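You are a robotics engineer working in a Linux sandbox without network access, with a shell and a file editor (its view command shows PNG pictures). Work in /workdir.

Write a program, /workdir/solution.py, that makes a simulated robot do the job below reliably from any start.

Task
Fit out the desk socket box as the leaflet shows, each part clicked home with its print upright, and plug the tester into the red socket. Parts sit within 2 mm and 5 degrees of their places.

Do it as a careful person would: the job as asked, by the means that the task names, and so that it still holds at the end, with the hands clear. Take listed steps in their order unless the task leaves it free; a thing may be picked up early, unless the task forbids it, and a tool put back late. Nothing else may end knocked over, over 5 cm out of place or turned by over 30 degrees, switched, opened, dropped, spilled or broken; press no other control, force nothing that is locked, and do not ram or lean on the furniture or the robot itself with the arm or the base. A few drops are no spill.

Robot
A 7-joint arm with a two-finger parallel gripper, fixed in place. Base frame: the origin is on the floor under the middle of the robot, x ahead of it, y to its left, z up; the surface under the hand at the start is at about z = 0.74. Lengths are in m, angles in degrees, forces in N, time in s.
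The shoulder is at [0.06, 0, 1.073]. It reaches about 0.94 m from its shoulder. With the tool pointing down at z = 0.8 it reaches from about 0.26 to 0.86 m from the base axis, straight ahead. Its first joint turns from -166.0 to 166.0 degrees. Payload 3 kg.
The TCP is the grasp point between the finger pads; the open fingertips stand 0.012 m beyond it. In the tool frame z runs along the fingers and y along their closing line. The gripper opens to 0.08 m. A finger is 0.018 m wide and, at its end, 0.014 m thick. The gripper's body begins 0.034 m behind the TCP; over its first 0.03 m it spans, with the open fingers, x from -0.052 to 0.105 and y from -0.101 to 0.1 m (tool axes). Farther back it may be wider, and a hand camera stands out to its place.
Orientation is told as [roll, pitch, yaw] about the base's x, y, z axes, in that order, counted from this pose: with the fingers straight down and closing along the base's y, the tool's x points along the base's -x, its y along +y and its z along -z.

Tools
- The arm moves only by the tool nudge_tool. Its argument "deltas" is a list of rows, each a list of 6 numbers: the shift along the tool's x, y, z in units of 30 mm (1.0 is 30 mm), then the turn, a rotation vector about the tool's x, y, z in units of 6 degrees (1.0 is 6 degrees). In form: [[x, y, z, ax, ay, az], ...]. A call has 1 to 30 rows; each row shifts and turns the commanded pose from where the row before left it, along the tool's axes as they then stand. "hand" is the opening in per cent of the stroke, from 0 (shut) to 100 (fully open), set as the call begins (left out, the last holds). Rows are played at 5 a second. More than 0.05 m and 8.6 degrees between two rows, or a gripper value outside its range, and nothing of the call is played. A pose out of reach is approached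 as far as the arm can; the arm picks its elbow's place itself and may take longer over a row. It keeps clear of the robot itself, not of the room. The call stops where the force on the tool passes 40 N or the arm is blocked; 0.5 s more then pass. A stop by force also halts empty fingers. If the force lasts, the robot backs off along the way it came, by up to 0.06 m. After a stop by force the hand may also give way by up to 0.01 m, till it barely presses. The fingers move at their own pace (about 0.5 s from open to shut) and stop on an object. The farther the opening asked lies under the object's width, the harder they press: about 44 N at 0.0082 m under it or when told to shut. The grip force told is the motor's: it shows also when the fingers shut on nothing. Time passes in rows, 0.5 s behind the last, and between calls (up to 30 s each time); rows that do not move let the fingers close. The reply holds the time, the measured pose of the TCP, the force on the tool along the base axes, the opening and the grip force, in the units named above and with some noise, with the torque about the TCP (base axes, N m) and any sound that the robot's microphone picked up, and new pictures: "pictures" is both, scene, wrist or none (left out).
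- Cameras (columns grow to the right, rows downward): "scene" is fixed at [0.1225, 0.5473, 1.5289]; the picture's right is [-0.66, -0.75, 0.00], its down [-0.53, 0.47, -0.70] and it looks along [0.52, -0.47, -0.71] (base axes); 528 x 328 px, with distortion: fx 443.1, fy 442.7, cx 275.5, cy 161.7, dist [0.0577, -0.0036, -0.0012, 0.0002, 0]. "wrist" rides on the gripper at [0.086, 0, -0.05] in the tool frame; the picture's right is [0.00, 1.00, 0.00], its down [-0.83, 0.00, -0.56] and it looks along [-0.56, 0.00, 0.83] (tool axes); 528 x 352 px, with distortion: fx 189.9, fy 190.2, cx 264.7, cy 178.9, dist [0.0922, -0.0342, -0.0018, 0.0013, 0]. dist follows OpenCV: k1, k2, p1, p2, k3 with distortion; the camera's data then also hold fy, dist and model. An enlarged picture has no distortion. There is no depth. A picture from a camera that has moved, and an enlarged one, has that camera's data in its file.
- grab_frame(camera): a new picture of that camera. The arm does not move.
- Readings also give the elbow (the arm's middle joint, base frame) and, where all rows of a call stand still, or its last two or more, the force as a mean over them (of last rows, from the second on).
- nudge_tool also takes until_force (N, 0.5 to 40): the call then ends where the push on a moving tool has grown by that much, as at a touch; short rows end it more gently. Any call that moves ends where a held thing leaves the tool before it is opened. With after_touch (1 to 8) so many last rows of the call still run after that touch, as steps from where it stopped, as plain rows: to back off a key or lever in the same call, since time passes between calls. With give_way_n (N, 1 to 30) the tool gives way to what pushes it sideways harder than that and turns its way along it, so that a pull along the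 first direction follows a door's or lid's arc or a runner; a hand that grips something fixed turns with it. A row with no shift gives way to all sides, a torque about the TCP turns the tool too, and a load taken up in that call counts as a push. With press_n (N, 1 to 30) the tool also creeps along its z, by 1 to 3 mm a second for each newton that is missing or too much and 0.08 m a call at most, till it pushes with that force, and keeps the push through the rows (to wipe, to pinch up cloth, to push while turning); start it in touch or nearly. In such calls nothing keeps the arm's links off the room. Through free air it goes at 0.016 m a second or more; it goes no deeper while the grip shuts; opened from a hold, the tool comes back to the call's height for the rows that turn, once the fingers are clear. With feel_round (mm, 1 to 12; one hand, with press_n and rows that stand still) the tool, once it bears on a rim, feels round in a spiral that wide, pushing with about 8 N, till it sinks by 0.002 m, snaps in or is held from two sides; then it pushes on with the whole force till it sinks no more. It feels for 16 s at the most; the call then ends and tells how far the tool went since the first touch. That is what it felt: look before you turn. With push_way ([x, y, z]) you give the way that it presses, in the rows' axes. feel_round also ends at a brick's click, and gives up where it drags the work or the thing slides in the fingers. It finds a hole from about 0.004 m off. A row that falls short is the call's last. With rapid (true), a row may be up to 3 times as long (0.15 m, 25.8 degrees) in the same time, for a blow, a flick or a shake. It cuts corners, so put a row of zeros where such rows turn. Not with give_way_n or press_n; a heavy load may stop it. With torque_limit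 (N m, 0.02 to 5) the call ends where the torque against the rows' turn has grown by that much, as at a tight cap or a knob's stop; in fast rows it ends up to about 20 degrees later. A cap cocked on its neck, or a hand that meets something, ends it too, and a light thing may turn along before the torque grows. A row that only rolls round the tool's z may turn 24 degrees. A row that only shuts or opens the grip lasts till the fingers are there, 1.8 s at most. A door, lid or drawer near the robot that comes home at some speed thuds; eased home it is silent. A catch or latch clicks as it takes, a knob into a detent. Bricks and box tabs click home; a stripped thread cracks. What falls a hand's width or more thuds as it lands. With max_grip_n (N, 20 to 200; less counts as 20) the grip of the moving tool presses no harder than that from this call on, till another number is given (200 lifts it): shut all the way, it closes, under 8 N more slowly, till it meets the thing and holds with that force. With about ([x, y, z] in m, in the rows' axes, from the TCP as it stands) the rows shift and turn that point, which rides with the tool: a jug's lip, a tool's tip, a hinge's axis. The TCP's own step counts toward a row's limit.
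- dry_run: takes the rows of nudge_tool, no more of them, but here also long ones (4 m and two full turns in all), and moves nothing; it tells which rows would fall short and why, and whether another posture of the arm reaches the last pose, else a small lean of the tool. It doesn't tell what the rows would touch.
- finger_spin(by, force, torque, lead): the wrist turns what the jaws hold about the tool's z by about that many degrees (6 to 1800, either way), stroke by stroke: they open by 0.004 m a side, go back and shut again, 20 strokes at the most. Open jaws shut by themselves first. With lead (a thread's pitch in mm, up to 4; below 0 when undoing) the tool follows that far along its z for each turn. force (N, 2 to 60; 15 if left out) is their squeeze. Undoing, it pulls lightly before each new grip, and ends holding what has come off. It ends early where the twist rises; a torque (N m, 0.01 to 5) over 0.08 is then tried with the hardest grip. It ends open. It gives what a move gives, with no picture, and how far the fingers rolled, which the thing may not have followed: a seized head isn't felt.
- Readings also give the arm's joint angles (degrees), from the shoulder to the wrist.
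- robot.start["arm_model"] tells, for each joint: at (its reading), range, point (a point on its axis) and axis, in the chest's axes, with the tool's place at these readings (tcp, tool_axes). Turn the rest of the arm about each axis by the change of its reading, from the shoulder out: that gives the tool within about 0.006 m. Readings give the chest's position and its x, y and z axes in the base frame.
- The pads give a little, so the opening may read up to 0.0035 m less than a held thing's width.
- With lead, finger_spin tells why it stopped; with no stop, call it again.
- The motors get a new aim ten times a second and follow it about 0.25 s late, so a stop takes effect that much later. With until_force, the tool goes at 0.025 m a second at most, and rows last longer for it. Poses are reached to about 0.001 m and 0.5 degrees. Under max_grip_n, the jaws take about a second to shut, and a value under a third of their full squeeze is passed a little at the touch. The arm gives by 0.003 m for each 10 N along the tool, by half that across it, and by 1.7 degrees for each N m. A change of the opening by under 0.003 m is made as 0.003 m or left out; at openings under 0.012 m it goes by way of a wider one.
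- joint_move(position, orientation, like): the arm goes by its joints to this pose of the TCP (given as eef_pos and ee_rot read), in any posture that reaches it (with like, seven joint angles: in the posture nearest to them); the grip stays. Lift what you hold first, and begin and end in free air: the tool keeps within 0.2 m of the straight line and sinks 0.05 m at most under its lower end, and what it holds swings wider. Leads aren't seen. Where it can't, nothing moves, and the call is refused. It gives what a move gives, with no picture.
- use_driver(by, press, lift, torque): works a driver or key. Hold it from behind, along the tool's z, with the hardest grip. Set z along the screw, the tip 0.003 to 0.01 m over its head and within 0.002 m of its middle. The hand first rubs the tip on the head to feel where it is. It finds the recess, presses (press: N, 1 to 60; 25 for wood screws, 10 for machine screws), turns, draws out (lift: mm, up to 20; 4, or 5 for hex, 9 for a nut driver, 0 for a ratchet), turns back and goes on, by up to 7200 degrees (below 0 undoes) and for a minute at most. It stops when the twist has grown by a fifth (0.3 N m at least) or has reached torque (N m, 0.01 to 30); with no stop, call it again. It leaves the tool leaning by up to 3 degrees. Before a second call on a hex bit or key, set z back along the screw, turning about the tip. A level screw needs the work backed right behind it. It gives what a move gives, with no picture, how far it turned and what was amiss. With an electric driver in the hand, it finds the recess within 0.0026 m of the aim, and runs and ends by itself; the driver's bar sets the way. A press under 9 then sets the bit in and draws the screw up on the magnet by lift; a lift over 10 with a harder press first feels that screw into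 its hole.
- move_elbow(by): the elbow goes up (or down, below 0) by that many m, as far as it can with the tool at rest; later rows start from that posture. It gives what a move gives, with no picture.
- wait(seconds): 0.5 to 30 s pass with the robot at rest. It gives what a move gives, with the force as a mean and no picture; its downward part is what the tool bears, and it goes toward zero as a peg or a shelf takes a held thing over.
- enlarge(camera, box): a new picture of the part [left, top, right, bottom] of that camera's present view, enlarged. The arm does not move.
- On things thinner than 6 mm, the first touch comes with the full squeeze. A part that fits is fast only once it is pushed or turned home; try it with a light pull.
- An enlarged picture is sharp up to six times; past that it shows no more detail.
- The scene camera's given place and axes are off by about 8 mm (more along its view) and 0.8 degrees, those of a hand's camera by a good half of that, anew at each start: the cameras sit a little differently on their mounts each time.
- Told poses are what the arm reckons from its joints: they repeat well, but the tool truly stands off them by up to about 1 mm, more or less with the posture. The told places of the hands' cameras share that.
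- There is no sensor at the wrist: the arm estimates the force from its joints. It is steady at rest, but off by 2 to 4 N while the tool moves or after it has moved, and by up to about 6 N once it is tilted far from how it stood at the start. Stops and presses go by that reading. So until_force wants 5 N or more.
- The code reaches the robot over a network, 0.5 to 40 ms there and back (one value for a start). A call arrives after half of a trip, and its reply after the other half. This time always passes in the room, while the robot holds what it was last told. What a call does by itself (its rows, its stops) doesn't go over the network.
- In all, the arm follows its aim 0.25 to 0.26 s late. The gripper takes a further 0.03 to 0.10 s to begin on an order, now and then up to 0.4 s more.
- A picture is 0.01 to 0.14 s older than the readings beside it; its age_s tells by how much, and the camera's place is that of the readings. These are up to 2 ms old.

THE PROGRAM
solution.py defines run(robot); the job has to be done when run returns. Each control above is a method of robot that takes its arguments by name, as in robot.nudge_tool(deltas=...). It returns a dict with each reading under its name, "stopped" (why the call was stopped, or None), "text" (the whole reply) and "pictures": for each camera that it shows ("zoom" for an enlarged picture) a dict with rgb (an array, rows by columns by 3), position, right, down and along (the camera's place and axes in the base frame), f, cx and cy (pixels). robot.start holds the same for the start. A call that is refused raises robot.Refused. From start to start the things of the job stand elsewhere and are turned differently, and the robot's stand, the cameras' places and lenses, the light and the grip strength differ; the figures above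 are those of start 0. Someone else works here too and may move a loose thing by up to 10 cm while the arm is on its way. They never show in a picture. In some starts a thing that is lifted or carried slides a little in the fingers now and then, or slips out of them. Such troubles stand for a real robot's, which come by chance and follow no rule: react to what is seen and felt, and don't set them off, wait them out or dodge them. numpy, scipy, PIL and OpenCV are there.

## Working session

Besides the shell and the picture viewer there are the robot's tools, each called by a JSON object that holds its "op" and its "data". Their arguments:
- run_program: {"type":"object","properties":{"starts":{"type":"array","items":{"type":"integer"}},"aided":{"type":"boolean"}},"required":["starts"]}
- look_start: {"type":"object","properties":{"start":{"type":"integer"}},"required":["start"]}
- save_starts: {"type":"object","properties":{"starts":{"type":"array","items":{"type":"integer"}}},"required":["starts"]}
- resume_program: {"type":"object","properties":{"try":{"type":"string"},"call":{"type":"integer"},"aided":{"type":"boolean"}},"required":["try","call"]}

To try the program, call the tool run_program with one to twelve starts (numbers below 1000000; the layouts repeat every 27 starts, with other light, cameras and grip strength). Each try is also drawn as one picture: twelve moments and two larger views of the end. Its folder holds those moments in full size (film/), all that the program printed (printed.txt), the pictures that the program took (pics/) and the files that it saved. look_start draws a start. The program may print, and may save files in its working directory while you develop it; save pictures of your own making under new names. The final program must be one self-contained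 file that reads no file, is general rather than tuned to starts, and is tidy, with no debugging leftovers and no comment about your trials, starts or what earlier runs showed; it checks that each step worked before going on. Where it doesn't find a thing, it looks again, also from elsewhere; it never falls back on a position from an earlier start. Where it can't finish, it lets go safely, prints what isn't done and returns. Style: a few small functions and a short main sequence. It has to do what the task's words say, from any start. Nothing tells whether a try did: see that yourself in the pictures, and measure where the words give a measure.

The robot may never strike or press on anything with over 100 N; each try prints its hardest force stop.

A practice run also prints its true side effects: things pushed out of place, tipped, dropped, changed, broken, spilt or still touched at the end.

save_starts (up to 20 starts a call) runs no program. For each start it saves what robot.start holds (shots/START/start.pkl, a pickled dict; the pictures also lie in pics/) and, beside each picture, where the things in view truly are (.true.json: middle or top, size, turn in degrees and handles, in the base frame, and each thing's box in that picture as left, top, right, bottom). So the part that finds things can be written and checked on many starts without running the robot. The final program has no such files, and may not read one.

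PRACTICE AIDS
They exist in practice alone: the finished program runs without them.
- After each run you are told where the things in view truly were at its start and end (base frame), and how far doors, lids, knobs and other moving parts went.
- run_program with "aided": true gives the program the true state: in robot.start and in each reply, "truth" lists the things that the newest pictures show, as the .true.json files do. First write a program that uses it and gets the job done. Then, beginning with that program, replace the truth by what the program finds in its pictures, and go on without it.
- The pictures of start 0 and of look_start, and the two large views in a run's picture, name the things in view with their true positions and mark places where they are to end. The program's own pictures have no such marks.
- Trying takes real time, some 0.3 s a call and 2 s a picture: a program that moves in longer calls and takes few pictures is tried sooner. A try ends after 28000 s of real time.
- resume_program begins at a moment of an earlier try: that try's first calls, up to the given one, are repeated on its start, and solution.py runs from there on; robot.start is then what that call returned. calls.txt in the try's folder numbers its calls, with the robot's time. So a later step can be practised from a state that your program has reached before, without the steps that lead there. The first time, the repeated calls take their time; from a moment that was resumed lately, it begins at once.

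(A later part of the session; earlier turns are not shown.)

```bash
cd /workdir && cat src/90_job.py
```

```text
# ---------------------------------------------------------------- taking and fitting parts

Seat = collections.namedtuple('Seat', 'host place entry')
SEATS = {name: Seat('box', (x, 0, 13), 28) for name, (x, _) in BAYS.items()}
SEATS.update({name: Seat('data', (*hole, 18), 18.2) for name, hole in JACK_HOLES.items()})
SEATS.update(bezel=Seat('box', (0, 0, 26), 14), tester=Seat('red', (0, 0, 39.3), PIN_LENGTH))
STEPS = (('red', 'white', 'data', 'charger', 'switch'), ('yellow', 'blue'), ('bezel',), ('tester',))
HOVER, SHUT = 12 * MM, 5 * MM
PUSHES = ((13 * MM, 30), (24 * MM, 36))


def close_up(cell, thing):
    return cell.eye.look(thing.outline(thing.pose, 0.008))


def measure(thing, view, leeway):
    """The quality and pose of a thing, from a picture of where it should be."""
    start = slide(thing, thing.pose, [view], 3 * MM)
    return best_of(thing, [refine(thing, thing.pose, [view], leeway, start=start)], [view])


def check_place(cell, thing):
    """Take a thing's exact place, unless it is hidden. A loose thing has to be where it was."""
    view, loose = close_up(cell, thing), thing in cell.loose()
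    if in_sight(thing, view):
        leeway = slack([5, 5, 1], [0.3, 0.3, 5]) if loose else slack([2, 2, 1], [0.1, 0.1, 0.3 if thing.long else 1])
        score, T = measure(thing, view, leeway)
        if loose and score < DOUBTFUL:
            thing.lose()
            raise Setback(f'the {thing.name} is not where it was')
        thing.pose = T


def check_hold(cell):
    """Measure how the held thing sits between the fingers. It can slide and turn along the pads only."""
    thing, tool = cell.held, cell.arm.tool
    thing.pose, axes = tool @ inverse(cell.grip), tool[:3, :3]
    views, fits = [close_up(cell, thing)], []
    # The turn of a small thing shows less well, so it takes more to believe in it.
    play, doubt = (4, 0.04) if thing.half.max() > 0.016 else (1.5, 0.07)
    leeway = slack([5, 0.5, 5], [0.5, play, 0.5], axes)
    for angle, sag in itertools.product((0, -5, 5, -12, 12, -22, 22), (0, 7 * MM)):
        guess = raised(tool, -sag) @ turn(Y, angle) @ inverse(cell.grip)
        starts = [guess, slide(thing, guess, views, 6 * MM, axes.T[::2])]
        score, T = best_of(thing, [refine(thing, T, views, leeway) for T in starts], views)
        fits.append((score - doubt * bool(angle) - 2 * sag, T))
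    score, T = better(*fits)
    require(score > POOR, f'the {thing.name} is not in the fingers as it was taken')
    require(thing.long or print_match(thing, T @ turn(Z, 180), views) < print_match(thing, T, views) + 0.05,
            f'the {thing.name} is the other way round')
    thing.pose, cell.grip = T, inverse(T) @ tool


def check_home(cell, thing):
    """The part has to be seen where it is believed to be."""
    score, T = measure(thing, close_up(cell, thing), slack([3, 3, 5], [3, 3, 3]))
    in_place = np.less(gap(T, thing.pose), (2.5 * MM, 5)).all()
    require(score > DOUBTFUL and in_place, f'the {thing.name} does not look home')


def over(goal, grip, height):
    """The tool's pose that holds a thing so high above the rim of its goal."""
    return raised(goal.pose, goal.entry + height) @ grip


def take(cell, thing, plan):
    """Shut the fingers on the thing and lift it a little. False if it is fast."""
    arm, tool = cell.arm, skewed(thing.pose, plan.skew) @ plan.grip
    up = way_out(thing, tool)
    arm.grip(plan.opening)
    travel(cell, shift(0.05 * up) @ tool)
    check_place(cell, thing)
    place = skewed(thing.pose, plan.skew)
    tool = place @ plan.grip
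    arm.settle(shift(0.04 * up) @ tool)
    if not arm.sink(0.04, 8, 4 * MM, up):
        require(gap(arm.tool, tool)[0] < 2.5 * MM, f'the fingers met something on the way to the {thing.name}')
        arm.glide(raised(arm.tool, 0.5 * MM))
    arm.grip(0)
    require(abs(arm.width - plan.span + MM) < 4 * MM, f'the fingers missed the {thing.name}')
    cell.held, cell.origin, arm.clicked = thing, place, False
    thing.trail.append(place[:3, 3])
    cell.grip = plan.grip @ shift(carry(inverse(tool), arm.tool[None, :3, 3])[0] * [1, 0, 1])
    came_up = arm.sink(-0.03, 12, 5 * MM)
    require(came_up or arm.tool[2, 3] < tool[2, 3] + 5 * MM, f'the {thing.name} did not come up with the hand')
    return came_up


def work_loose(cell):
    """Rock a held part that is wedged, under a light pull, until it comes up."""
    arm = cell.arm
    for pull in (4 * MM, 6 * MM, 8 * MM):
        arm.wiggle(raised(arm.tool, pull), 2.5 * MM)
        arm.glide(arm.tool)
        if arm.sink(-0.03, 12, 5 * MM):
            return
    raise Setback(f'the {cell.held.name} is stuck')


def let_go(cell, T=None):
    """Take the load off, open the fingers a little and rise. What they held is then expected at T."""
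    arm, up = cell.arm, way_out(cell.held, cell.arm.tool)
    arm.glide(arm.tool)
    if cell.held:
        cell.held.pose, cell.held = T, None
    arm.grip(arm.width + 0.01)
    arm.glide(shift(0.04 * up) @ arm.aim, 0.01)


def feel_way_in(arm, rim):
    """Rub the held part in widening circles on the rim that it has met. True once it has slipped in."""
    touch = arm.tool[2, 3] - rim[2, 3]
    for radius in (1, 1.8, 2.6) if touch < 2 * MM else ():
        arm.wiggle(raised(rim, touch - 4.5 * MM), radius * MM)
        if arm.tool[2, 3] - rim[2, 3] < touch - 2.3 * MM:
            return arm.glide(arm.tool)
    return False


def line_up(cell, goal):
    """Bring the held thing over its goal by eye, and past the rim if there is one. Gives the way left to go."""
    arm = cell.arm
    for _ in range(3):
        travel(cell, over(goal, cell.grip, HOVER))
        check_hold(cell)
        if goal.host in cell.loose():
            check_place(cell, goal.host)
        arm.settle(over(goal, cell.grip, 2.5 * MM))
        inside = not goal.entry or arm.sink(8.5 * MM, 6) or feel_way_in(arm, over(goal, cell.grip, 0))
        require(arm.width > SHUT, f'the {cell.held.name} has slipped out of the fingers')
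        if inside:
            return arm.tool[2, 3] - (goal.pose @ cell.grip)[2, 3]
    raise Setback(f'the {cell.held.name} does not go into the {goal.host.name}')


def set_down(cell, goal):
    arm = cell.arm
    arm.sink(line_up(cell, goal) + 7 * MM, 5)
    short = abs(arm.tool[2, 3] - (goal.pose @ cell.grip)[2, 3])
    require(short < 4.5 * MM + goal.entry / 3, f'the {cell.held.name} finds no footing')
    let_go(cell, goal.pose)


def push_home(cell, home, way):
    """Push the held part this way into its host, and harder unless it clicks. Then let go."""
    arm = cell.arm
    for overshoot, force in PUSHES:
        arm.sink(way + overshoot, force)
        if arm.clicked:
            break
        arm.glide(arm.tool)
        way = 0
    let_go(cell, home.pose)


def recover(cell):
    """After a setback, get the hand free. What it still holds goes back to where it came from."""
    arm = cell.arm
    for _ in range(3):
        if cell.held:
            arm.grip(0)
            cell.held.pose = arm.tool @ inverse(cell.grip)
            if arm.width < SHUT:
                cell.held.lose()
                cell.held = None
        with setbacks_told():
            if cell.held and gap(cell.held.pose, cell.origin)[0] > 5 * MM:
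                travel(cell, raised(cell.origin @ cell.grip, 0.025))
                arm.sink(0.04, 5)
            return let_go(cell, cell.origin)
    arm.sink(arm.tool[2, 3] - cell.desk.height, 5)
    let_go(cell)


def prepare(cell, thing, homes):
    """Find the part and plan its next move: aside, onto the block, or into its home."""
    block = cell.things['block']
    if block.pose is None:
        locate(cell, block)
    locate(cell, thing)
    return cell.planner.next_move(thing, homes, block)


def carry_out(cell, thing, plan, home):
    """Make the planned move. True if that has brought the part home."""
    goal = plan.goal
    if goal.entry and cell.hand_room(over(goal, plan.grip, HOVER)[None])[0] > 3 * MM:
        # Seen from where the hand will bring the part, the small errors of arm and camera cancel.
        travel(cell, over(goal, plan.grip, HOVER))
        check_place(cell, goal.host)
    if not take(cell, thing, plan):
        if gap(cell.origin, home.pose)[0] < 3 * MM:
            push_home(cell, home, 0)
            return True
        work_loose(cell)
    if goal.host is not home.host:
        set_down(cell, goal)
        return False
    push_home(cell, home, line_up(cell, goal))
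    if not cell.arm.clicked:
        thing.misses += 1
        if thing.long and thing.misses % 2 == 0:
            # The bezel clicks only face up.
            thing.pose = thing.pose @ turn(X, 180)
        raise Setback(f'the {thing.name} did not click')
    check_home(cell, thing)
    return True


def fit(cell, name):
    """Bring one part from where it lies to its place. False if that has not worked yet."""
    thing, seat = cell.things[name], SEATS[name]
    host, place = cell.things[seat.host], np.array(seat.place) * MM
    homes = [Goal(shift(place) @ turn(Z, yaw), host, seat.entry * MM) for yaw in (0, 180)[:1 + thing.dark_foot]]
    thing.way_in = [raised(homes[0].pose, height) for height in np.arange(0, seat.entry, 4) * MM]
    for _ in range(8):
        tools = []
        try:
            plan = prepare(cell, thing, homes)
            tools = [skewed(thing.pose, plan.skew) @ plan.grip, plan.goal.pose @ plan.grip]
            if carry_out(cell, thing, plan, homes[0]):
                host.fitted.append((thing, place))
                cell.fixed.append(thing)
                return True
        except Setback as setback:
            print(f'Setback: {setback}.')
            recover(cell)
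            if not tools:
                thing.lose()
                break
            cell.planner.failures += tools
    return False


def do_step(cell, names):
    """Fit the parts of one step of the leaflet. One that fails is tried again after the others."""
    for _ in range(4):
        names = [name for name in names if not fit(cell, name)]
    require(not names, 'a step of the leaflet cannot be finished')


def run(robot):
    cell = Cell(robot)
    with setbacks_told():
        find_box(cell)
        survey(cell, NEAR_BOX)
        for names in STEPS:
            do_step(cell, names)
    cell.arm.glide(cell.aloft(cell.arm.aim, 0.15), 0.02)
    undone = [cell.things[name].name for names in STEPS for name in names if cell.things[name] not in cell.fixed]
    print(f'Not fitted: {", ".join(undone)}.' if undone else 'All parts are home, and the tester is plugged in.')
```

```bash
cd /workdir && cat src/10_geom.py src/20_arm.py src/30_eye.py
```

```text
"""Fit out the desk socket box: five modules, two jacks, the bezel, then the tester.

Every thing is found by fitting its model to wrist-camera pictures. Parts that lie on their side
are stood up on the wooden block and taken again from above. A pose is a 4 x 4 matrix in the base
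frame, lengths are in m and angles in degrees unless a name says otherwise.
"""
import collections
import contextlib
import functools
import itertools

import cv2
import numpy as np
from scipy.spatial import ConvexHull
from scipy.spatial.transform import Rotation

MM = 0.001
X, Y, Z = np.eye(3)
DESK_GUESS = 0.74


class Setback(Exception):
    """A step did not work, and has to be looked at anew."""


def require(condition, complaint):
    if not condition:
        raise Setback(complaint)


@contextlib.contextmanager
def setbacks_told():
    """Print a setback, and go on after the block that it ended."""
    try:
        yield
    except Setback as setback:
        print(f'Setback: {setback}.')


# ---------------------------------------------------------------- poses

def pose(rotation=np.eye(3), place=(0, 0, 0)):
    rotation, place = np.asarray(rotation, float), np.asarray(place, float)
    T = np.zeros(np.broadcast_shapes(rotation.shape[:-2], place.shape[:-1]) + (4, 4))
    T[..., :3, :3], T[..., :3, 3], T[..., 3, 3] = rotation, place, 1
    return T


def shift(place):
    return pose(place=place)


def spin(vector):
    """Rotation matrices of rotation vectors in radians."""
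    vector = np.asarray(vector, float)
    return Rotation.from_rotvec(vector.reshape(-1, 3)).as_matrix().reshape(vector.shape + (3,))


def turn(axis, angle):
    return pose(spin(np.radians(angle)[..., None] * axis))


def inverse(T):
    R = np.swapaxes(T[..., :3, :3], -1, -2)
    return pose(R, -(R @ T[..., :3, 3:])[..., 0])


def carry(T, points):
    return points @ np.swapaxes(T[..., :3, :3], -1, -2) + T[..., None, :3, 3]


def moved(T, step):
    """T shifted by step[:3] and turned about its own origin by step[3:] (radians), in outer axes."""
    return pose(spin(step[..., 3:]) @ T[..., :3, :3], T[..., :3, 3] + step[..., :3])


def step_between(A, B):
    return np.r_[B[:3, 3] - A[:3, 3], Rotation.from_matrix(B[:3, :3] @ A[:3, :3].T).as_rotvec()]


def gap(A, B):
    """Distance and angle between two poses."""
    step = step_between(A, B)
    return np.linalg.norm(step[:3]), np.degrees(np.linalg.norm(step[3:]))


def raised(T, height):
    return shift(height * Z) @ T


def upright(T):
    return T[2, 2] > 0.7


def upside_down(T):
    return T[2, 2] < -0.7


def unit(v):
    return v / (np.linalg.norm(v, axis=-1, keepdims=True) + 1e-12)


def bearing(v):
    return np.degrees(np.arctan2(v[..., 1], v[..., 0]))


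def grid(*axes):
    return np.stack(np.meshgrid(*axes, indexing='ij'), -1).reshape(-1, len(axes)).astype(float)


SIGNS = grid([-1, 1], [-1, 1], [-1, 1])
QUARTER_TURNS = pose(Rotation.create_group('O').as_matrix().round())
POINTING_DOWN = pose(np.diag([-1.0, 1.0, -1.0]))


def hand_turn(yaw, tilt=0.0):
    """The tool's attitude. A positive tilt lifts the camera's side of the hand."""
    return turn(Z, yaw) @ turn(Y, tilt) @ POINTING_DOWN


# ---------------------------------------------------------------- the arm

def told_pose(reply):
    rotation = Rotation.from_euler('xyz', reply['ee_rot'], degrees=True).as_matrix()
    return pose(rotation, reply['eef_pos']) @ POINTING_DOWN


def angle_about(axis, start, end):
    return np.arctan2(np.cross(start, end) @ axis, (start * end).sum(-1) - (start @ axis) * (end @ axis))


def two_turns(outer, inner, start, end, branch):
    """Angles about two square axes that take start to end; NaN where there are none."""
    a, b = end @ outer, start @ inner
    rest = (start * start).sum(-1) - a * a - b * b
    c = branch * np.sqrt(np.where(rest > 0, rest, np.nan))
    middle = a[:, None] * outer + b[:, None] * inner + c[:, None] * np.cross(outer, inner)
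    return angle_about(outer, middle, end), angle_about(inner, start, middle)


class Kinematics:
    """The arm's joints, from the model that comes with the start."""

    def __init__(self, start):
        model, chest = start['arm_model'], pose(np.array(start['chest axes']).T, start['chest position'])
        self.zero = np.array(model['at'])
        self.low, self.high = np.array(model['range']).T
        self.points = carry(chest, np.array(model['point']))
        self.axes = unit(np.array(model['axis']) @ chest[:3, :3].T)
        self.home = told_pose(start)
        self.shoulder, self.wrist = self.points[1], self.points[5]

    def joint(self, i, radians):
        K = np.cross(np.eye(3), self.axes[i])
        R = np.eye(3) + np.sin(radians)[:, None, None] * K + (1 - np.cos(radians))[:, None, None] * (K @ K)
        return pose(R, self.points[i] - R @ self.points[i])

    def forward(self, postures):
        """The tool's poses, and the centres of balls that cover the wrist and forearm."""
        T = np.eye(4)
        for i, angles in enumerate(np.radians(postures - self.zero).T):
            T = T @ self.joint(i, angles)
            if i == 4:
                balls = [(0, 0), (0, 0.08), (0.09, 0.07), (0.18, 0.04), (0.27, 0)]
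                forearm = carry(T, np.array([self.wrist - a * self.axes[4] + b * self.axes[5] for a, b in balls]))
        T = T @ self.home
        return T, np.concatenate([forearm, carry(T, np.outer([-0.135, -0.18, -0.24], Z))], 1)

    def tool_at(self, posture):
        return self.forward(posture[None])[0][0]

    def around(self, angle, radius, height):
        """Places at these bearings and distances from the shoulder."""
        return self.shoulder * [1, 1, 0] + np.asarray(radius)[..., None] * turn(Z, angle)[..., :3, 0] + height * Z

    def postures(self, T):
        """Joint angles that reach T, one row for each of many angles of the last joint."""
        last, wrist_branch, shoulder_branch = grid(np.arange(self.low[6] + 3.5, self.high[6], 3), [-1, 1], [-1, 1]).T
        q7 = np.radians(last - self.zero[6])
        chain = T @ inverse(self.home) @ self.joint(6, -q7)
        shoulder = carry(inverse(chain), self.shoulder[None])[:, 0] - self.wrist
        axis = self.axes[3]
        upper, fore = self.shoulder - self.points[3], self.wrist - self.points[3]
        cosine = (upper @ upper + fore @ fore - (shoulder ** 2).sum(1)) / (2 * np.sqrt(upper @ upper * (fore @ fore)))
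        stretched = np.radians(self.zero[3]) - (angle_about(axis, -upper, fore) % (2 * np.pi))
        q4 = np.pi - np.arccos(np.where(abs(cosine) < 1, cosine, np.nan)) + stretched - np.radians(self.zero[3])
        bent = carry(self.joint(3, -q4), self.shoulder[None])[:, 0] - self.wrist
        q5, q6 = two_turns(self.axes[4], self.axes[5], shoulder, bent, wrist_branch)
        R = (chain @ self.joint(5, -q6) @ self.joint(4, -q5) @ self.joint(3, -q4))[:, :3, :3]
        q1, q2 = two_turns(self.axes[0], self.axes[1], np.tile(self.axes[2], (len(R), 1)), R @ self.axes[2],
                           shoulder_branch)
        R = (self.joint(1, -q2) @ self.joint(0, -q1))[:, :3, :3] @ R
        q3 = angle_about(self.axes[2], self.axes[3], R @ self.axes[3])
        middle = (self.low + self.high) / 2
        q = (np.degrees(np.c_[q1, q2, q3, q4, q5, q6, q7]) + self.zero - middle + 180) % 360 - 180 + middle
        clear_of_stand = (q[:, 0] < 113) & (q[:, 1] > -42)
        return q[((q > self.low + 3) & (q < self.high - 3)).all(1) & clear_of_stand]

    def solve(self, T, near=None):
        """The easiest posture for T and its strain, or None. With near, one that is close to that."""
        q = self.postures(T)
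        if not len(q):
            return None, np.inf
        slack = np.minimum(q - self.low, self.high - q)
        strain = ((np.maximum(25 - slack, 0) / 15) ** 2).sum(1) + (q[:, 2] / 45) ** 2 + (q[:, 4] / 110) ** 4
        strain += (np.maximum(42 - q[:, 3], 0) / 10) ** 2 + (np.maximum(12 - q[:, 5], 0) / 15) ** 2
        best = np.argmin(strain if near is None else strain + (((q - near) / 15) ** 2).sum(1))
        return q[best], strain[best]


class Arm:
    """The robot's motions. aim is the commanded pose, tool the measured one."""

    def __init__(self, robot):
        self.robot = robot
        self.kinematics = Kinematics(robot.start)
        self.clicked = False
        self.read(robot.start)
        self.aim = self.tool

    def read(self, reply):
        self.tool, self.posture = told_pose(reply), np.array(reply['joint angles'])
        self.width, self.stopped = reply['grip_width'], reply['stopped']
        self.clicked |= any(sound in str(reply.get('heard')) for sound in ('snap', 'click'))
        if self.stopped:
            self.aim = self.tool

    def follow(self, path, **options):
        """Move through a list of poses, one a row. False if something stopped it."""
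        for first in range(0, len(path), 30):
            rows = []
            for T in path[first:first + 30]:
                step, R = step_between(self.aim, T), self.aim[:3, :3]
                rows.append(np.r_[step[:3] @ R / 0.03, np.degrees(step[3:] @ R) / 6].tolist())
                self.aim = T
            self.read(self.robot.nudge_tool(deltas=rows, **options))
            if self.stopped:
                return False
        return True

    def glide(self, target, pace=0.03, **options):
        """A straight move at pace m a row. False if something stopped it."""
        distance, angle = gap(self.aim, target)
        shares = np.linspace(0, 1, int(max(distance / pace, angle / 7)) + 2)[1:]
        return self.follow(moved(self.aim, np.outer(shares, step_between(self.aim, target))), **options)

    def settle(self, target):
        """A short, exact move: what the joints fall short by is added to the aim."""
        self.glide(target, 0.01)
        for _ in range(3):
            distance, angle = gap(self.tool, target)
            if distance > 0.35 * MM or angle > 0.25:
                self.glide(moved(self.aim, 0.7 * step_between(self.tool, target)))

    def sink(self, depth, force, pace=1.5 * MM, up=Z):
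        """Straight down, until the push has grown by force. False if it has."""
        return self.glide(shift(-depth * up) @ self.aim, pace, until_force=force)

    def wiggle(self, centre, radius):
        """Circle twice round a pose, twisting a little to and fro."""
        angles = np.linspace(0, 4 * np.pi, 24)[:, None]
        twists = np.radians(0.6) * np.sin(2.25 * angles) * Z
        self.follow(moved(centre, np.c_[radius * (np.cos(angles) * X + np.sin(angles) * Y), twists]))

    def swing(self, target, posture, splits=2):
        """A move by the joints; in halves if it is refused as a whole. False if it is still refused, or stopped."""
        angles = Rotation.from_matrix((target @ POINTING_DOWN)[:3, :3]).as_euler('xyz', degrees=True)
        self.stopped = None
        try:
            reply = self.robot.joint_move(position=target[:3, 3].tolist(), orientation=angles.tolist(),
                                          like=posture.tolist())
        except self.robot.Refused:
            middle = (self.posture + posture) / 2
            halves = (self.kinematics.tool_at(middle), middle), (target, posture)
            return splits > 0 and all(self.swing(*half, splits - 1) for half in halves)
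        self.aim = target
        self.read(reply)
        return not self.stopped

    def grip(self, width):
        """Open the fingers or shut them, gently. A jolt halts them, and then they are told again."""
        for _ in range(3):
            if self.follow([self.aim], hand=float(np.clip(width / 0.08, 0, 1)) * 100, max_grip_n=100):
                break


# ---------------------------------------------------------------- pictures

COLOURS = dict(desk=(109, 130, 109), white=(188, 184, 174), red=(152, 50, 46), cream=(200, 189, 165),
               grey=(141, 140, 140), black=(54, 55, 54), yellow=(208, 175, 45), blue=(60, 88, 156),
               orange=(216, 130, 56), wood=(189, 158, 122), metal=(177, 176, 173), paper=(163, 153, 141),
               slate=(73, 75, 76))
HOLE, INK, ROCKER = 0.22, (24, 24, 24), (45, 115, 68)
DESK_TONES = [(114, 130, 114), (109, 130, 109), (103, 130, 104), (97, 130, 99)]
DESK_GLOW = np.array([0.95, 1.05, 0.95])


def with_glare(rgb):
    return [rgb + share * (rgb.max() - rgb) for share in ((0, 0.2, 0.35) if np.ptp(rgb) > 90 else (0, 0.2))]


def camera_pose(picture):
    axes = np.c_[picture['right'], picture['down'], picture['along']]
    return pose(Rotation.from_matrix(axes).as_matrix(), picture['position'])


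def sample(image, uv):
    """The image's values at pixel places uv (any shape, 2)."""
    flat = np.resize(np.clip(uv, -1, 1e4).astype(np.float32), (uv.size // 2048 + 1, 1024, 2))
    values = cv2.remap(image, flat, None, cv2.INTER_LINEAR, borderMode=cv2.BORDER_REPLICATE)
    return values.reshape((-1,) + image.shape[2:])[:uv.size // 2].reshape(uv.shape[:-1] + image.shape[2:])


def finger_solids(tool, width):
    pieces = [((0, 7, 2), (9.5, 8, 10.5)), ((0, 14, -22), (13, 13, 15))]
    return [(tool @ shift((np.array(middle) * MM + width / 2 * Y) * [1, side, 1]), np.array(half) * MM)
            for middle, half in pieces for side in (-1, 1)]


def solids_of(things, but=None):
    """The things that have been found, each as a pose and a half size."""
    return [(thing.pose, thing.half) for thing in things if thing is not but and thing.pose is not None]


class View:
    """One enlarged picture of the wrist camera, with the fingers as they then stood."""

    def __init__(self, eye, picture):
        self.eye, self.tool, self.fingers = eye, eye.arm.tool, finger_solids(eye.arm.tool, eye.arm.width)
        self.told = camera_pose(picture)
        self.f, self.centre = picture['f'], np.array([picture['cx'], picture['cy']]) - 0.5
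        self.image = cv2.GaussianBlur(picture['rgb'].astype(np.float32), (0, 0), 0.6)
        self.size = np.array(self.image.shape[1::-1])
        self.likenesses = {}

    @property
    def camera(self):
        return self.told @ self.eye.correction

    def pixels(self, points):
        """Where points of the camera's own frame are seen."""
        return points[..., :2] / np.maximum(points[..., 2:], 0.005) * self.f + self.centre

    def project(self, points):
        return self.pixels(carry(inverse(self.camera), points))

    def pixel_size(self, point):
        return np.linalg.norm(point - self.camera[:3, 3]) / self.f

    def shows(self, points, clear_of=()):
        """Which points lie in the picture, and outside the outlines of these solids."""
        uv = self.project(points)
        inside = ((uv > 3) & (uv < self.size - 4)).all(-1)
        if clear_of:
            mask = np.zeros(self.size[::-1], np.float32)
            for T, half in clear_of:
                cv2.fillConvexPoly(mask, cv2.convexHull(self.project(carry(T, SIGNS * half)).astype(np.int32)), 1)
            inside &= sample(mask, uv) < 0.5
        return inside

    def likeness(self, *colours):
        """From 0 to 1 at each pixel: how well a top face in one of these colours explains it, against all else."""
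        if not self.likenesses:
            pixels = (self.image * self.eye.balance).reshape(-1, 3).T
            power = (pixels ** 2).sum(0) + 1.2e-4 * (pixels.sum(0) + 150) ** 2

            def misfit(looks, dimmest, brightest):
                looks = np.float32(looks)
                dot, square = looks @ pixels, (looks ** 2).sum(1, keepdims=True)
                light = np.clip(dot / square, dimmest, brightest)
                return (power - light * (2 * dot - light * square)).min(0)

            misfits = {name: misfit(with_glare(np.array(rgb)), 0.55, 1.5) for name, rgb in COLOURS.items()}
            misfits['desk'] = misfit(DESK_TONES, 0.42, 1.6)
            misfits['black'] = np.minimum(misfits['black'], misfit([ROCKER], 0.55, 1.5))
            best = np.min([*misfits.values(), misfit(DESK_GLOW * [*COLOURS.values()], 0.15, 0.5)], 0)
            self.likenesses = {name: (best / value).reshape(self.size[::-1]) for name, value in misfits.items()}
        return functools.reduce(np.maximum, map(self.likenesses.get, colours))

    def bare(self):
        """From 0 to 1 at each pixel: whether it is green, and no darker than what lies round it."""
        red, green, blue = cv2.split(cv2.GaussianBlur(self.image * self.eye.balance, (0, 0), 0.8))
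        lit = green > 0.7 * cv2.medianBlur(np.uint8(green.clip(0, 255)), 31)
        return np.clip(((2 * green - red - blue) / (2 * green + 10) - 0.07) / 0.04, 0, 1) * lit


class Eye:
    """The wrist camera. correction is how it truly sits, as seen from its told place."""

    def __init__(self, robot, arm, desk):
        self.robot, self.arm, self.desk = robot, arm, desk
        self.lens = robot.start['pictures']['wrist']
        self.size = np.array(self.lens['rgb'].shape[1::-1])
        self.mount = inverse(arm.tool) @ camera_pose(self.lens)
        self.correction, self.balance = np.eye(4), np.ones(3, np.float32)

    def enlarge(self, low, high):
        reply = self.robot.enlarge(camera='wrist', box=[int(v) for v in (*low, *high)])
        return View(self, reply['pictures']['zoom'])

    def wide(self):
        return self.enlarge((0, 0), self.size)

    def look(self, points):
        """A picture that these points just fit into."""
        q = carry(inverse(self.arm.tool @ self.mount @ self.correction), points)
        xy = np.clip(q[:, :2] / np.maximum(q[:, 2:], 0.02), -1.3, 1.3)
        square, (k1, k2) = (xy ** 2).sum(1, keepdims=True), self.lens['dist'][:2]
        uv = xy * (1 + k1 * square + k2 * square ** 2) * self.lens['f'] + [self.lens['cx'], self.lens['cy']]
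        size = self.size * np.clip((np.ptp(uv, axis=0) / self.size).max(), 0.17, 1)
        low = np.clip((uv.min(0) + uv.max(0) - size) / 2, 0, self.size - size)
        return self.enlarge(low, low + size)

    def balance_on_desk(self, view):
        pixels = view.image.reshape(-1, 3)
        green = pixels[(pixels[:, 1] > 1.12 * pixels[:, 0]) & (pixels[:, 1] > pixels[:, 2])]
        if len(green) > len(pixels) / 20:
            self.balance = np.float32(COLOURS['desk'] / np.percentile(green, 70, axis=0))

    def tool_pose(self, attitude, point, distance, above_centre=12.0):
        """The tool's pose from which the point is seen, so many degrees above the picture's centre."""
        camera = attitude @ self.mount
        ray = (camera @ turn(X, above_centre))[..., :3, 2]
        return shift(point - distance * ray - camera[..., :3, 3]) @ attitude
```

```bash
cd /workdir && cat src/40_things.py src/50_fit.py
```

```text
# ---------------------------------------------------------------- the things (sizes in mm)

WIDE, NARROW = 18 * MM, 8 * MM


# A piece of a thing to shut the fingers on, so far along its x. With a skew, they turn the thing as they shut.
Handle = collections.namedtuple('Handle', 'x half play skew', defaults=(0,))
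BEZEL_RAILS = [Handle(x * MM, np.array([32, 29, 6]) * MM, WIDE) for x in (-90, -45, 45, 90)]
BEZEL_BARS = [Handle(x * MM, np.array([half, 32, 6]) * MM, NARROW)
              for x, half in ((0, 29.8), (-99.3, 22.8), (-53.2, 29.9), (41.8, 18.5), (114.5, 7.5))]


def rectangle(x, y, width, height):
    return np.array([[-1, -1], [1, -1], [1, 1], [-1, 1]]) * [width / 2, height / 2] + [x, y]


def disc(x, y, radius, sides=12):
    angles = np.linspace(0, 2 * np.pi, sides, endpoint=False)
    return radius * np.c_[np.cos(angles), np.sin(angles)] + [x, y]


def stack(*levels):
    """The corners of a solid, from its outlines at some heights."""
    return np.vstack([np.c_[outline, np.full(len(outline), z)] for outline, z in levels])


def chamfered(size, inset, rise):
    x, y, z = size
    full = rectangle(0, 0, x, y)
    return stack((full, z / 2), (full, rise - z / 2), (rectangle(0, 0, x - 2 * inset, y - 2 * inset), -z / 2))


def rounded(size, radius):
    octant = unit(grid([0, 1], [0, 1], [0, 1])[1:]) * radius + np.array(size) / 2 - radius
    return (SIGNS[:, None] * octant).reshape(-1, 3)


def within(outline, points):
    sides, offsets = np.roll(outline, -1, 0) - outline, points[:, None, :2] - outline
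    return (sides[:, 0] * offsets[..., 1] > sides[:, 1] * offsets[..., 0]).all(1)


def solid_edges(corners):
    """Each edge of a convex solid, with the normals of the faces that meet there."""
    hull = ConvexHull(corners)
    for face, neighbours in enumerate(hull.neighbors):
        for k, other in enumerate(neighbours):
            normals = hull.equations[[face, other], :3]
            if face < other and normals[0] @ normals[1] < 0.999:
                yield (*corners[np.delete(hull.simplices[face], k)], *normals)


class Mark:
    """A print or a hole in a thing's top. Its colour is one of its own, a shade of the thing's, or none."""

    def __init__(self, outline, colour=None, rise=0.0, sharp=True):
        self.outline, self.colour, self.rise, self.sharp = outline, colour, rise, sharp


class Thing:
    """A block with its print on top (z), reading upright along y, and its pose once it is found."""

    def __init__(self, name, size, colour, marks=(), body=None, pins=(), dark_foot=False):
        self.name, self.colour, self.marks, self.dark_foot = name, colour, marks, dark_foot
        self.palettes = [(colour,), (colour, 'slate')] if dark_foot else [(colour,)]
        self.half = np.array(size) / 2 * MM
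        self.corners = np.vstack([SIGNS * size / 2, *pins]) * MM
        self.pose, self.trail, self.way_in, self.fitted, self.misses = None, [], [], [], 0
        self.pins = PIN_LENGTH * MM if pins else 0
        self.long = bool(size[0] > 200)
        self.handle = Handle(0, self.half, WIDE)
        skewed_handles = [self.handle._replace(skew=skew) for skew in (-20, 20)]
        self.spare_handles = BEZEL_RAILS + BEZEL_BARS if self.long else skewed_handles
        self.attitudes = [Q for Q in QUARTER_TURNS if Q[2, 2] > 0 or not (self.long or colour == 'wood')]
        self.lookalikes = [Q for Q in self.attitudes if abs(abs(Q[:3, :3]) @ size - size).max() < 4.5]
        self.lay_edges(size, [SIGNS * size / 2 if body is None else body, *pins])
        self.lay_skin(np.array(size, float))

    def marks_on(self, side):
        """The marks of the top (1), of the bottom (-1) or of another face (0). Windows go right through."""
        return [mark for mark in self.marks if side > 0 or side < 0 and mark.colour is None]

    def lay_edges(self, size, solids):
        edges = [edge for solid in solids for edge in solid_edges(solid)]
        for side in (1, -1):
            for mark in self.marks_on(side):
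                loop = stack((mark.outline, side * size[2] / 2 + mark.rise))
                edges += [(a, b, side * Z, side * Z) for a, b in zip(loop, np.roll(loop, -1, 0)) if mark.sharp]
        rows, spacing = [], np.sqrt(max(size)) / 2
        for a, b, *normals in edges:
            count = int(np.linalg.norm(b - a) / spacing + 0.65)
            rows += [((a + (b - a) * (k + 0.5) / count) * MM, unit(b - a), *normals) for k in range(count)]
        self.edges = np.array(rows)

    def lay_skin(self, size):
        """Points all over the faces in a mixed order, with their colours."""
        self.faces, body = [], np.array(COLOURS[self.colour], float)
        self.spacing, inset = np.sqrt(size[0] * size[1]) / 40, min(1.5, size.max() / 32)
        for normal in np.vstack([np.eye(3), -np.eye(3)]):
            ticks = [[n * s / 2] if n else np.linspace(inset - s / 2, s / 2 - inset, int(s / self.spacing) + 1)
                     for n, s in zip(normal, size)]
            points = np.random.default_rng(0).permutation(grid(*ticks))
            colours = np.tile(body, (len(points), 1))
            if self.dark_foot:
                colours[points[:, 2] < 0] = COLOURS['slate']
            for mark in self.marks_on(normal[2]):
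                inside = within(mark.outline, points)
                colours[inside] = mark.colour * body if np.isscalar(mark.colour) else mark.colour or np.nan
                points[inside, 2] = size[2] / 2 + mark.rise
            known = ~np.isnan(colours[:, 0])
            self.faces.append((normal, points[known] * MM, colours[known]))

    def handles(self, T):
        """Where the thing is best taken at T. Only by its bars can the bezel be turned over."""
        return [self.handle, BEZEL_BARS[0]] if self.long and not upright(T) else [self.handle]

    def lose(self):
        if self.pose is not None:
            self.trail.append(self.pose[:3, 3])
        self.pose = None

    def outline(self, T, margin):
        return carry(T, SIGNS * (abs(self.corners).max(0) + margin))

    def meets(self, points, margin):
        """Whether any point of each row lies within margin of the thing. Its windows are free."""
        inside = (abs(points) < self.half + margin).all(-1)
        for low, high in (mark.outline[::2] * MM for mark in self.marks_on(-1)):
            inside &= ((points[..., :2] < low + margin) | (points[..., :2] > high - margin)).any(-1)
        return inside.any(-1)

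    def foot(self, T):
        return carry(T, self.corners)[:, 2].min()

    def resting(self, T, floor):
        """T, lifted or lowered until the thing stands on that height."""
        return raised(T, floor - self.foot(T))

    def ways_round(self, T):
        """The poses that have about the same outline as T, and rest on the same height."""
        return [self.resting(T @ Q, self.foot(T)) for Q in self.lookalikes]


BAYS = dict(switch=(-95.1, 23.3), white=(-53.1, 46), red=(0.0, 46), charger=(41.8, 23.4), data=(83.7, 46))
JACK_HOLES = dict(yellow=(-11.2, 3.0), blue=(11.2, 3.0))
PIN_PLACES, PIN_LENGTH = (-9.5, 9.5), 19


def make_module(name, width, colour, marks, dark_foot=False):
    size = (width, 45, 42)
    return Thing(name, size, colour, marks, chamfered(size, 1.3, 1.9), dark_foot=dark_foot)


def make_jack(colour):
    size = (14.5, 16.5, 30.5)
    marks = [Mark(rectangle(0, 1.6, 11.4, 8), (40, 40, 40)), Mark(rectangle(0, -4, 5.6, 3.1), (40, 40, 40)),
             Mark(rectangle(0, 3.85, 8.8, 3.5), (108, 92, 56), sharp=False)]
    return Thing(colour + ' jack', size, colour, marks, chamfered(size, 1, 1.5))


def make_things():
    holes = [Mark(disc(x, 0, 2.7), HOLE) for x in PIN_PLACES]
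    pins = [stack((disc(x, 0, 2.4, 8), -18), (disc(x, 0, 2.4, 8), -34), (disc(x, 0, 1.2, 8), -18 - PIN_LENGTH))
            for x in PIN_PLACES]
    light = (190, 200, 190)
    return dict(
        box=Thing('box', (244, 58, 40), 'metal', [Mark(rectangle(x, 0, w, 46)) for x, w in BAYS.values()]),
        block=Thing('wooden block', (54, 44, 26), 'wood', [Mark(disc(x, 0, 3.05), HOLE) for x in PIN_PLACES]),
        leaflet=Thing('leaflet', (422, 302, 3), 'paper'),
        bezel=Thing('bezel', (244, 58, 12), 'black', [Mark(rectangle(x, 0, w + 0.8, 46.6)) for x, w in BAYS.values()]),
        white=make_module('white socket', 45, 'white', holes, dark_foot=True),
        red=make_module('red socket', 45, 'red', holes, dark_foot=True),
        data=make_module('data module', 45, 'cream',
                         [Mark(rectangle(x, y, 15.1, 17.4), 0.28) for x, y in JACK_HOLES.values()]
                         + [Mark(rectangle(0, -14, 22, 6), 0.72, sharp=False)]),
        charger=make_module('charger', 22.3, 'grey',
                            [Mark(rectangle(0, 10, 14, 5.7), (20, 25, 40)), Mark(rectangle(0, -2.7, 8.8, 3.5), INK),
                             Mark(rectangle(0, -13.5, 15, 5), 0.62, sharp=False)]),
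        switch=make_module('switch', 22.3, 'black',
                           [Mark(rectangle(0, 0, 15.5, 30), ROCKER, 2), Mark(rectangle(0, 7.75, 2, 7.5), light, 2),
                            Mark(disc(0, -7.5, 3.5), light, 2), Mark(disc(0, -7.5, 2.2), ROCKER, 2, sharp=False)]),
        yellow=make_jack('yellow'),
        blue=make_jack('blue'),
        tester=Thing('tester', (38, 34, 36), 'orange',
                     [Mark(rectangle(0, 0, 28, 24), (40, 42, 44), 0.15),
                      Mark(rectangle(0, -6.25, 20, 5.5), (100, 100, 100), sharp=False),
                      *(Mark(disc(x, 5, 2.3), (95, 42, 40), sharp=False) for x in (-8, 0, 8))],
                     rounded((38, 34, 36), 4.8), pins))


# ---------------------------------------------------------------- fitting models to pictures

def slack(shifts, turns, axes=np.eye(3)):
    """How firmly a fit holds to its first guess: the leeway in mm and degrees along these axes."""
    return np.kron(np.eye(2), axes.T) / np.r_[np.multiply(shifts, MM), np.radians(turns)][:, None]


FLAT = slack([30, 30, 0.5], [0.1, 0.1, 30])
FREE = slack([30, 30, 15], [20, 20, 30])
MOUNT = slack([4, 4, 4], [0.6, 0.6, 0.6])


def unhidden(origin, points, solids):
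    """Which points are seen from origin past the solids, given as (pose, half size)."""
    back, halves = inverse(np.array([T for T, _ in solids])), np.array([half for _, half in solids])[:, None]
    start = carry(back, origin[None])
    way = carry(back, points) - start + 1e-9
    middle, spread = -start / way, halves / abs(way)
    enter, leave = (middle - spread).max(2), (middle + spread).min(2)
    return ~((enter < leave) & (enter < 1) & (leave > 0)).any(0)


def seen(view, thing, T, points):
    """Which of these points of the thing at T the view shows."""
    origin, reach = view.camera[:3, 3], np.linalg.norm(thing.corners, axis=1).max()
    ray, solids = unit(T[:3, 3] - origin), [(T, np.maximum(thing.half - 2.2 * MM, 0))]
    for other, half in view.fingers + solids_of(view.eye.desk.things, thing):
        offset = other[:3, 3] - origin
        if offset @ offset - (offset @ ray) ** 2 < (reach + np.sqrt(half @ half)) ** 2:
            solids.append((other, half))
    return view.shows(points) & unhidden(origin, points, solids)


class Edges:
    """The points of a thing's edges that a view shows, and where the picture has edges near them."""

    def __init__(self, view, thing, T, place):
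        self.view, T = view, T @ shift(place)
        points = carry(T, thing.edges[:, 0])
        normals = thing.edges[:, 2:] @ T[:3, :3].T
        facing = (normals * unit(view.camera[:3, 3] - points)[:, None]).sum(2)
        crease = (normals[:, 0] * normals[:, 1]).sum(1)
        drawn = (facing.min(1) < 0) | (crease < 0.5) | (crease > 0.999) & (facing[:, 0] > 0.2)
        self.model = thing.edges[(facing.max(1) > 0) & drawn & seen(view, thing, T, points)]
        self.model[:, 0] += place
        self.pixel = view.pixel_size(T[:3, 3])

    def drawn(self, T):
        """The points in the picture, with the directions along and across their edges."""
        points = carry(T, self.model[:, 0])
        uv = self.view.project(points)
        along = unit(self.view.project(points + self.model[:, 1] @ T[:3, :3].T * MM) - uv)
        return uv, along, along[:, ::-1] * [-1, 1]

    def contrast(self, T, offsets, span):
        """For each offset of the thing, how much contrast lies across its edges."""
        step = self.drawn(T)[2] * max(span / self.pixel, 0.8)
        uv = self.view.project(carry(T, self.model[:, 0]) + offsets[:, None])
        jump = np.linalg.norm(sample(self.view.image, uv + step) - sample(self.view.image, uv - step), axis=2)
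        return (jump / (jump + 25)).sum(1)

    def match(self, T, reach):
        view, (uv, along, self.across) = self.view, self.drawn(T)
        self.reach = max(reach / self.pixel, 2.0)
        steps = np.arange(-np.ceil(self.reach) - 2, self.reach + 2.1, 0.5 if self.reach < 8 else 1.0)
        lines = uv[:, None] + steps[:, None] * self.across[:, None]
        profile = sample(view.image, lines + np.array([-1.5, 0, 1.5])[:, None, None, None] * along[:, None]).mean(0)
        slope = np.linalg.norm(profile[:, 2:] - profile[:, :-2], axis=2) / (steps[2] - steps[0])
        before, peak, after = slope[:, :-2], slope[:, 1:-1], slope[:, 2:]
        bend = np.minimum(before - 2 * peak + after, -1e-6)
        places = steps[2:-2] + (steps[1] - steps[0]) / 2 * (before - after) / bend
        merit = ((peak >= after) & (peak > before) & (peak > 2.2)) * np.sqrt(np.minimum(peak, 25))
        merit *= np.exp(-(steps[2:-2] / self.reach) ** 2 * 1.5)
        self.found = merit.max(1) > 0
        self.offset = places[np.arange(len(uv)), merit.argmax(1)] * self.found
        self.target = uv + self.offset[:, None] * self.across

    def equations(self, T, tolerance):
        """Weighted misfits, and how they change with the thing's pose and the camera's."""
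        camera, points = self.view.camera, carry(T, self.model[:, 0])
        q = carry(inverse(camera), points)
        misfit = ((self.target - self.view.pixels(q)) * self.across).sum(1)
        g = np.c_[self.across, -(self.across * q[:, :2]).sum(1) / q[:, 2]] * self.view.f / q[:, 2:]
        outer = g @ camera[:3, :3].T
        noise = max(np.hypot(0.4, 0.15 * MM / self.pixel), self.reach / 5) * tolerance
        weight = self.found / np.sqrt((noise ** 2 + misfit ** 2) * (1 + len(q) / 40))
        return np.c_[outer, np.cross(points - T[:3, 3], outer), -g, -np.cross(q, g), misfit] * weight[:, None]

    def support(self, T):
        self.match(T, 0.8 * MM)
        return self.found / (1 + (self.offset / np.hypot(0.7, 0.5 * MM / self.pixel)) ** 4)


def edges_in(views, thing, T):
    """The edges that the views show of a thing at T, and of the parts that are fitted into it."""
    sets = [Edges(view, part, T, place) for view in views for part, place in [(thing, np.zeros(3)), *thing.fitted]]
    return [edges for edges in sets if len(edges.model)]


def improved(T, guess, stiffness, sets, eye=None, tolerance=1.0):
    """One least-squares step for a pose and, given the eye, for that eye's correction too."""
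    count, rows = 6, [edges.equations(T, tolerance) for edges in sets]
    rows.append(np.c_[stiffness, np.zeros((6, 6)), -stiffness @ step_between(guess, T)])
    if eye:
        count = 12
        rows.append(np.c_[np.zeros((6, 6)), MOUNT, -MOUNT @ step_between(np.eye(4), eye.correction)])
    rows = np.vstack(rows)
    step = np.linalg.solve(rows[:, :count].T @ rows[:, :count], rows[:, :count].T @ rows[:, 12])
    if eye:
        eye.correction = eye.correction @ moved(np.eye(4), step[6:])
    return moved(T, step[:6])


def slide(thing, T, views, reach, axes=(X, Y)):
    """T, shifted along two axes by up to reach to where the thing's edges meet the most contrast."""
    ticks = np.linspace(-reach, reach, 21)
    offsets = grid(ticks, ticks) @ axes
    contrast = sum(edges.contrast(T, offsets, reach / 12) for edges in edges_in(views, thing, T))
    return shift(offsets[np.argmax((contrast + 1) * (1 - 0.1 * (offsets ** 2).sum(1) / reach ** 2))]) @ T


def refine(thing, guess, views, stiffness, reach=3 * MM, start=None):
    """The pose near guess at which the thing's edges lie on the pictures' edges."""
    T = guess if start is None else start
    for k, radius in enumerate(np.geomspace(reach, MM, 5)):
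        if k in (0, 2):
            sets = edges_in(views, thing, T)
        for edges in sets:
            edges.match(T, radius)
        for _ in range(3):
            T = improved(T, guess, stiffness, sets)
    return T


def apparent(thing, T, view):
    """The quality and pose of a thing near T as one view has it, whose camera may be off, most of all in depth."""
    ray = unit(T[:3, 3] - view.camera[:3, 3])
    starts = [slide(thing, shift(depth * ray) @ T, [view], 28 * MM) for depth in np.arange(-40, 41, 8) * MM]
    return best_of(thing, [refine(thing, T, [view], slack([30, 30, 8], [1, 1, 5])) for T in starts], [view])


def calibrate(thing, views):
    """Correct the camera's mount so that all views agree on the thing's pose."""
    guess = T = thing.pose
    sets = []
    for view in views:
        alone = apparent(thing, guess, view)[1]
        for edges in edges_in([view], thing, alone):
            edges.match(alone, MM)
            sets.append(edges)
    for tolerance in np.geomspace(10, 1, 15):
        T = improved(T, guess, slack([30, 30, 2], [0.1, 0.1, 30]), sets, views[0].eye, tolerance)
    thing.pose = T


def skin_match(thing, T, views):
    """From 0 to 1: how well the faces show the thing's colour and print, each in its own light."""
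    total, weight = 0.0, 1e-9
    for view, (normal, points, colours) in itertools.product(views, thing.faces):
        normal, middle = T[:3, :3] @ normal, carry(T, normal[None] * thing.half)[0]
        facing, pixel = normal @ unit(view.camera[:3, 3] - middle), view.pixel_size(middle)
        if facing < 0.15:
            continue
        share = min(1, facing * (thing.spacing * MM / pixel) ** 2)
        points = carry(T, points[:int(len(points) * share) + 1])
        shown = np.flatnonzero(seen(view, thing, T, points))
        if len(shown) > 5:
            uv, colours = view.project(points[shown]), colours[shown]
            found, plain = sample(view.image, uv) * view.eye.balance, (colours == COLOURS[thing.colour]).all(1)
            lit = max(normal[2], 0) * (gap(T, view.tool)[0] > 0.035)
            light = np.clip(np.median(found.sum(1) / colours.sum(1)), 0.2 + 0.35 * lit, 1.6)
            error = np.log((found + 25) / (light * colours + 25))
            error -= np.clip(np.median(error, axis=0), -0.4, 0.4)
            match = 1 / (1 + ((error - 0.6 * error.mean(1, keepdims=True)) ** 2).sum(1) / 0.2 ** 2)
            hue = sample(view.likeness(thing.colour), uv)[plain].mean() if plain.any() and lit > 0.7 else 0.8
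            area = facing / share / pixel
            total, weight = total + area * match.sum() * (0.3 + 0.7 * hue), weight + area * len(shown)
    return total / weight


def in_sight(thing, view):
    """Whether the view shows enough of the thing's place to tell if it is there."""
    shown = sum(len(edges.model) for edges in edges_in([view], thing, thing.pose))
    return shown > len(thing.edges) / (6 if thing.long else 4)


def edge_match(thing, T, views):
    """From 0 to 1: the share of the thing's edges that the pictures bear out."""
    sets = edges_in(views, thing, T)
    return sum(edges.support(T).sum() for edges in sets) / (sum(len(edges.model) for edges in sets) + 3)


def quality(thing, T, views):
    """From 0 to 1: how well the thing at T explains the pictures."""
    return edge_match(thing, T, views) ** 0.5 * skin_match(thing, T, views) ** 0.5


def print_match(thing, T, views):
    """Above 0 if the views show the print as it would be at T, below 0 if they show that it is not there."""
    _, points, colours = thing.faces[2]
    points, evidence = carry(T, points), []
    for view in views:
        facing, shown = T[:3, 2] @ unit(view.camera[:3, 3] - points.mean(0)), seen(view, thing, T, points)
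        if facing > 0.15 and shown.mean() > 0.5:
            drawn, found = np.log(colours[shown] + 20), np.log(sample(view.image, view.project(points[shown])) + 5)
            drawn, found = drawn - drawn.mean(0), found - found.mean(0)
            correlation = (drawn * found).mean() / np.sqrt((drawn.var() + 1e-6) * (found.var() + 0.05 ** 2))
            evidence.append((correlation - 0.2) * min(1, facing / 0.5))
    return max(evidence, key=abs, default=0)


def better(*fits):
    """The best of some pairs of a quality and a pose."""
    return max(fits, key=lambda fit: fit[0], default=(0.0, None))


def best_of(thing, poses, views):
    return better(*((quality(thing, T, views), T) for T in poses))


def right_way_round(thing, T, views, stiffness=FLAT):
    """The quality and pose of the best among the attitudes that have about the same outline as T."""
    poses = T @ thing.lookalikes if stiffness is FREE else thing.ways_round(T)
    fits = [best_of(thing, [refine(thing, T, views, stiffness, 4 * MM)], views) for T in poses]
    return max(fits, key=lambda fit: fit[0] * (1 + 0.7 * print_match(thing, fit[1], views)))


def colour_map(views, colours, places, floor, top):
    """From 0 to 1: how much each place seems covered by something in these colours, with its top at that height."""
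    low, high = (np.c_[places, np.full(len(places), z)] for z in (floor, top))
    leaflet = solids_of(thing for thing in views[0].eye.desk.things if thing.name == 'leaflet')
    total, count = 0, 0
    for view in views:
        shown = view.shows(high, view.fingers + leaflet)
        covered = 1 - 0.6 * sample(view.likeness('desk'), view.project(low))
        total, count = total + sample(view.likeness(*colours), view.project(high)) * covered * shown, count + shown
    return total / np.maximum(count, 1)


def footprint_kernel(thing, half, yaw, cell):
    count = int((np.hypot(*half[:2]) + 8 * MM) / cell)
    ticks = np.arange(-count, count + 1) * cell
    local = abs(grid(ticks, ticks) @ turn(Z, yaw)[:2, :2])
    outside = (local - half[:2]).max(1)
    inner = np.clip(0.5 - outside / cell, 0, 1)
    ring = (1 - inner) * (outside < 7 * MM)
    if thing.marks_on(-1):
        inner *= outside > -6 * MM
    return (inner / inner.sum() - ring / ring.sum()).reshape(len(ticks), -1).astype(np.float32)


def footprints_in(colours, thing, views, centre, radius, floor, count):
    """The likeliest poses of a thing that rests on the floor height and shows these colours from above."""
    cell, yaws = (3 * MM, np.arange(0, 180, 2.5)) if thing.long else (2 * MM, np.arange(0, 180, 11.25))
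    ticks = np.arange(-radius - thing.half.max(), radius + thing.half.max(), cell)
    places, peaks = grid(ticks, ticks) + centre[:2], []
    desk, free = views[0].eye.desk, np.ones(len(places), bool)
    for T, half in desk.obstacles(thing) + desk.beyond[3:]:
        free &= (abs(carry(inverse(T), np.c_[places, np.full(len(places), floor + 6 * MM)])) > half + 2 * MM).any(1)
    for attitude in {abs(Q[2, :3]).argmax(): Q for Q in thing.attitudes}.values():
        half = abs(attitude[:3, :3]) @ thing.half
        filled = colour_map(views, colours, places, floor, floor + 2 * half[2]) * free
        filled = np.float32(filled).reshape(len(ticks), -1)
        if not thing.long and thing.colour != 'black':
            filled = cv2.morphologyEx(filled, cv2.MORPH_CLOSE, cv2.getStructuringElement(cv2.MORPH_ELLIPSE, (11, 11)))
        scores = np.array([cv2.filter2D(filled, -1, footprint_kernel(thing, half, yaw, cell)).ravel() for yaw in yaws])
        best = scores.max(0)
        for _ in range(count):
            k = best.argmax()
            T = shift([*places[k], floor + half[2]]) @ turn(Z, yaws[scores[:, k].argmax()]) @ attitude
            peaks.append((best[k], T))
            best[np.linalg.norm(places - places[k], axis=1) < 0.02] = -1
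    return distinct(thing, [T for score, T in sorted(peaks, key=lambda peak: -peak[0]) if score > 0.1], count)


def footprints(thing, *where):
    return [T for colours in thing.palettes for T in footprints_in(colours, thing, *where)]


def search(thing, views, centre, radius, floor):
    """The quality and pose of the thing, if it rests on the floor height within radius of centre."""
    fits = []
    for T in footprints(thing, views, centre, radius, floor, 3 if thing.long else 4):
        outline = thing.outline(T, 0)
        near = sorted(views, key=lambda view: view.pixel_size(T[:3, 3]) / (view.shows(outline).mean() + 0.01))[:2]
        for start in [T, T @ turn(Z, 180)] if thing.long else [T]:
            start = refine(thing, slide(thing, start, near, (18 if thing.long else 6) * MM), near, FLAT)
            fits.append((*best_of(thing, thing.ways_round(start) if thing.dark_foot else [start], near), near))
    fits.sort(key=lambda fit: -fit[0])
    return better(*(right_way_round(thing, T, near) for score, T, near in fits[:2] if score > 0.7 * fits[0][0]))


def leaning_pose(leaflet, box, views):
    """The quality and pose of the leaflet, which leans back from a line on the desk behind the box."""
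    x, y, yaw = grid(np.arange(-0.3, 0.3, 0.012), np.arange(0.1, 0.4, 0.008), np.arange(-24, 25, 3)).T
    feet = box.pose @ shift(np.c_[x, y, np.full(len(x), -box.half[2])]) @ turn(Z, yaw)
    poses, rim, score = feet @ turn(X, 60) @ shift(leaflet.half[1] * Y), leaflet.edges[::7, 0] * [1, 1, 0], 0
    for view, side in itertools.product(views, (-1, 1)):
        points = carry(poses, rim * (1 + side * 7 * MM / leaflet.half))
        paper = sample(view.likeness('paper') - view.likeness('desk'), view.project(points))
        score -= side * (paper * view.shows(points, view.fingers)).sum(1)
    T = refine(leaflet, poses[score.argmax()], views, FLAT, 10 * MM)
    return edge_match(leaflet, T, views), T
```

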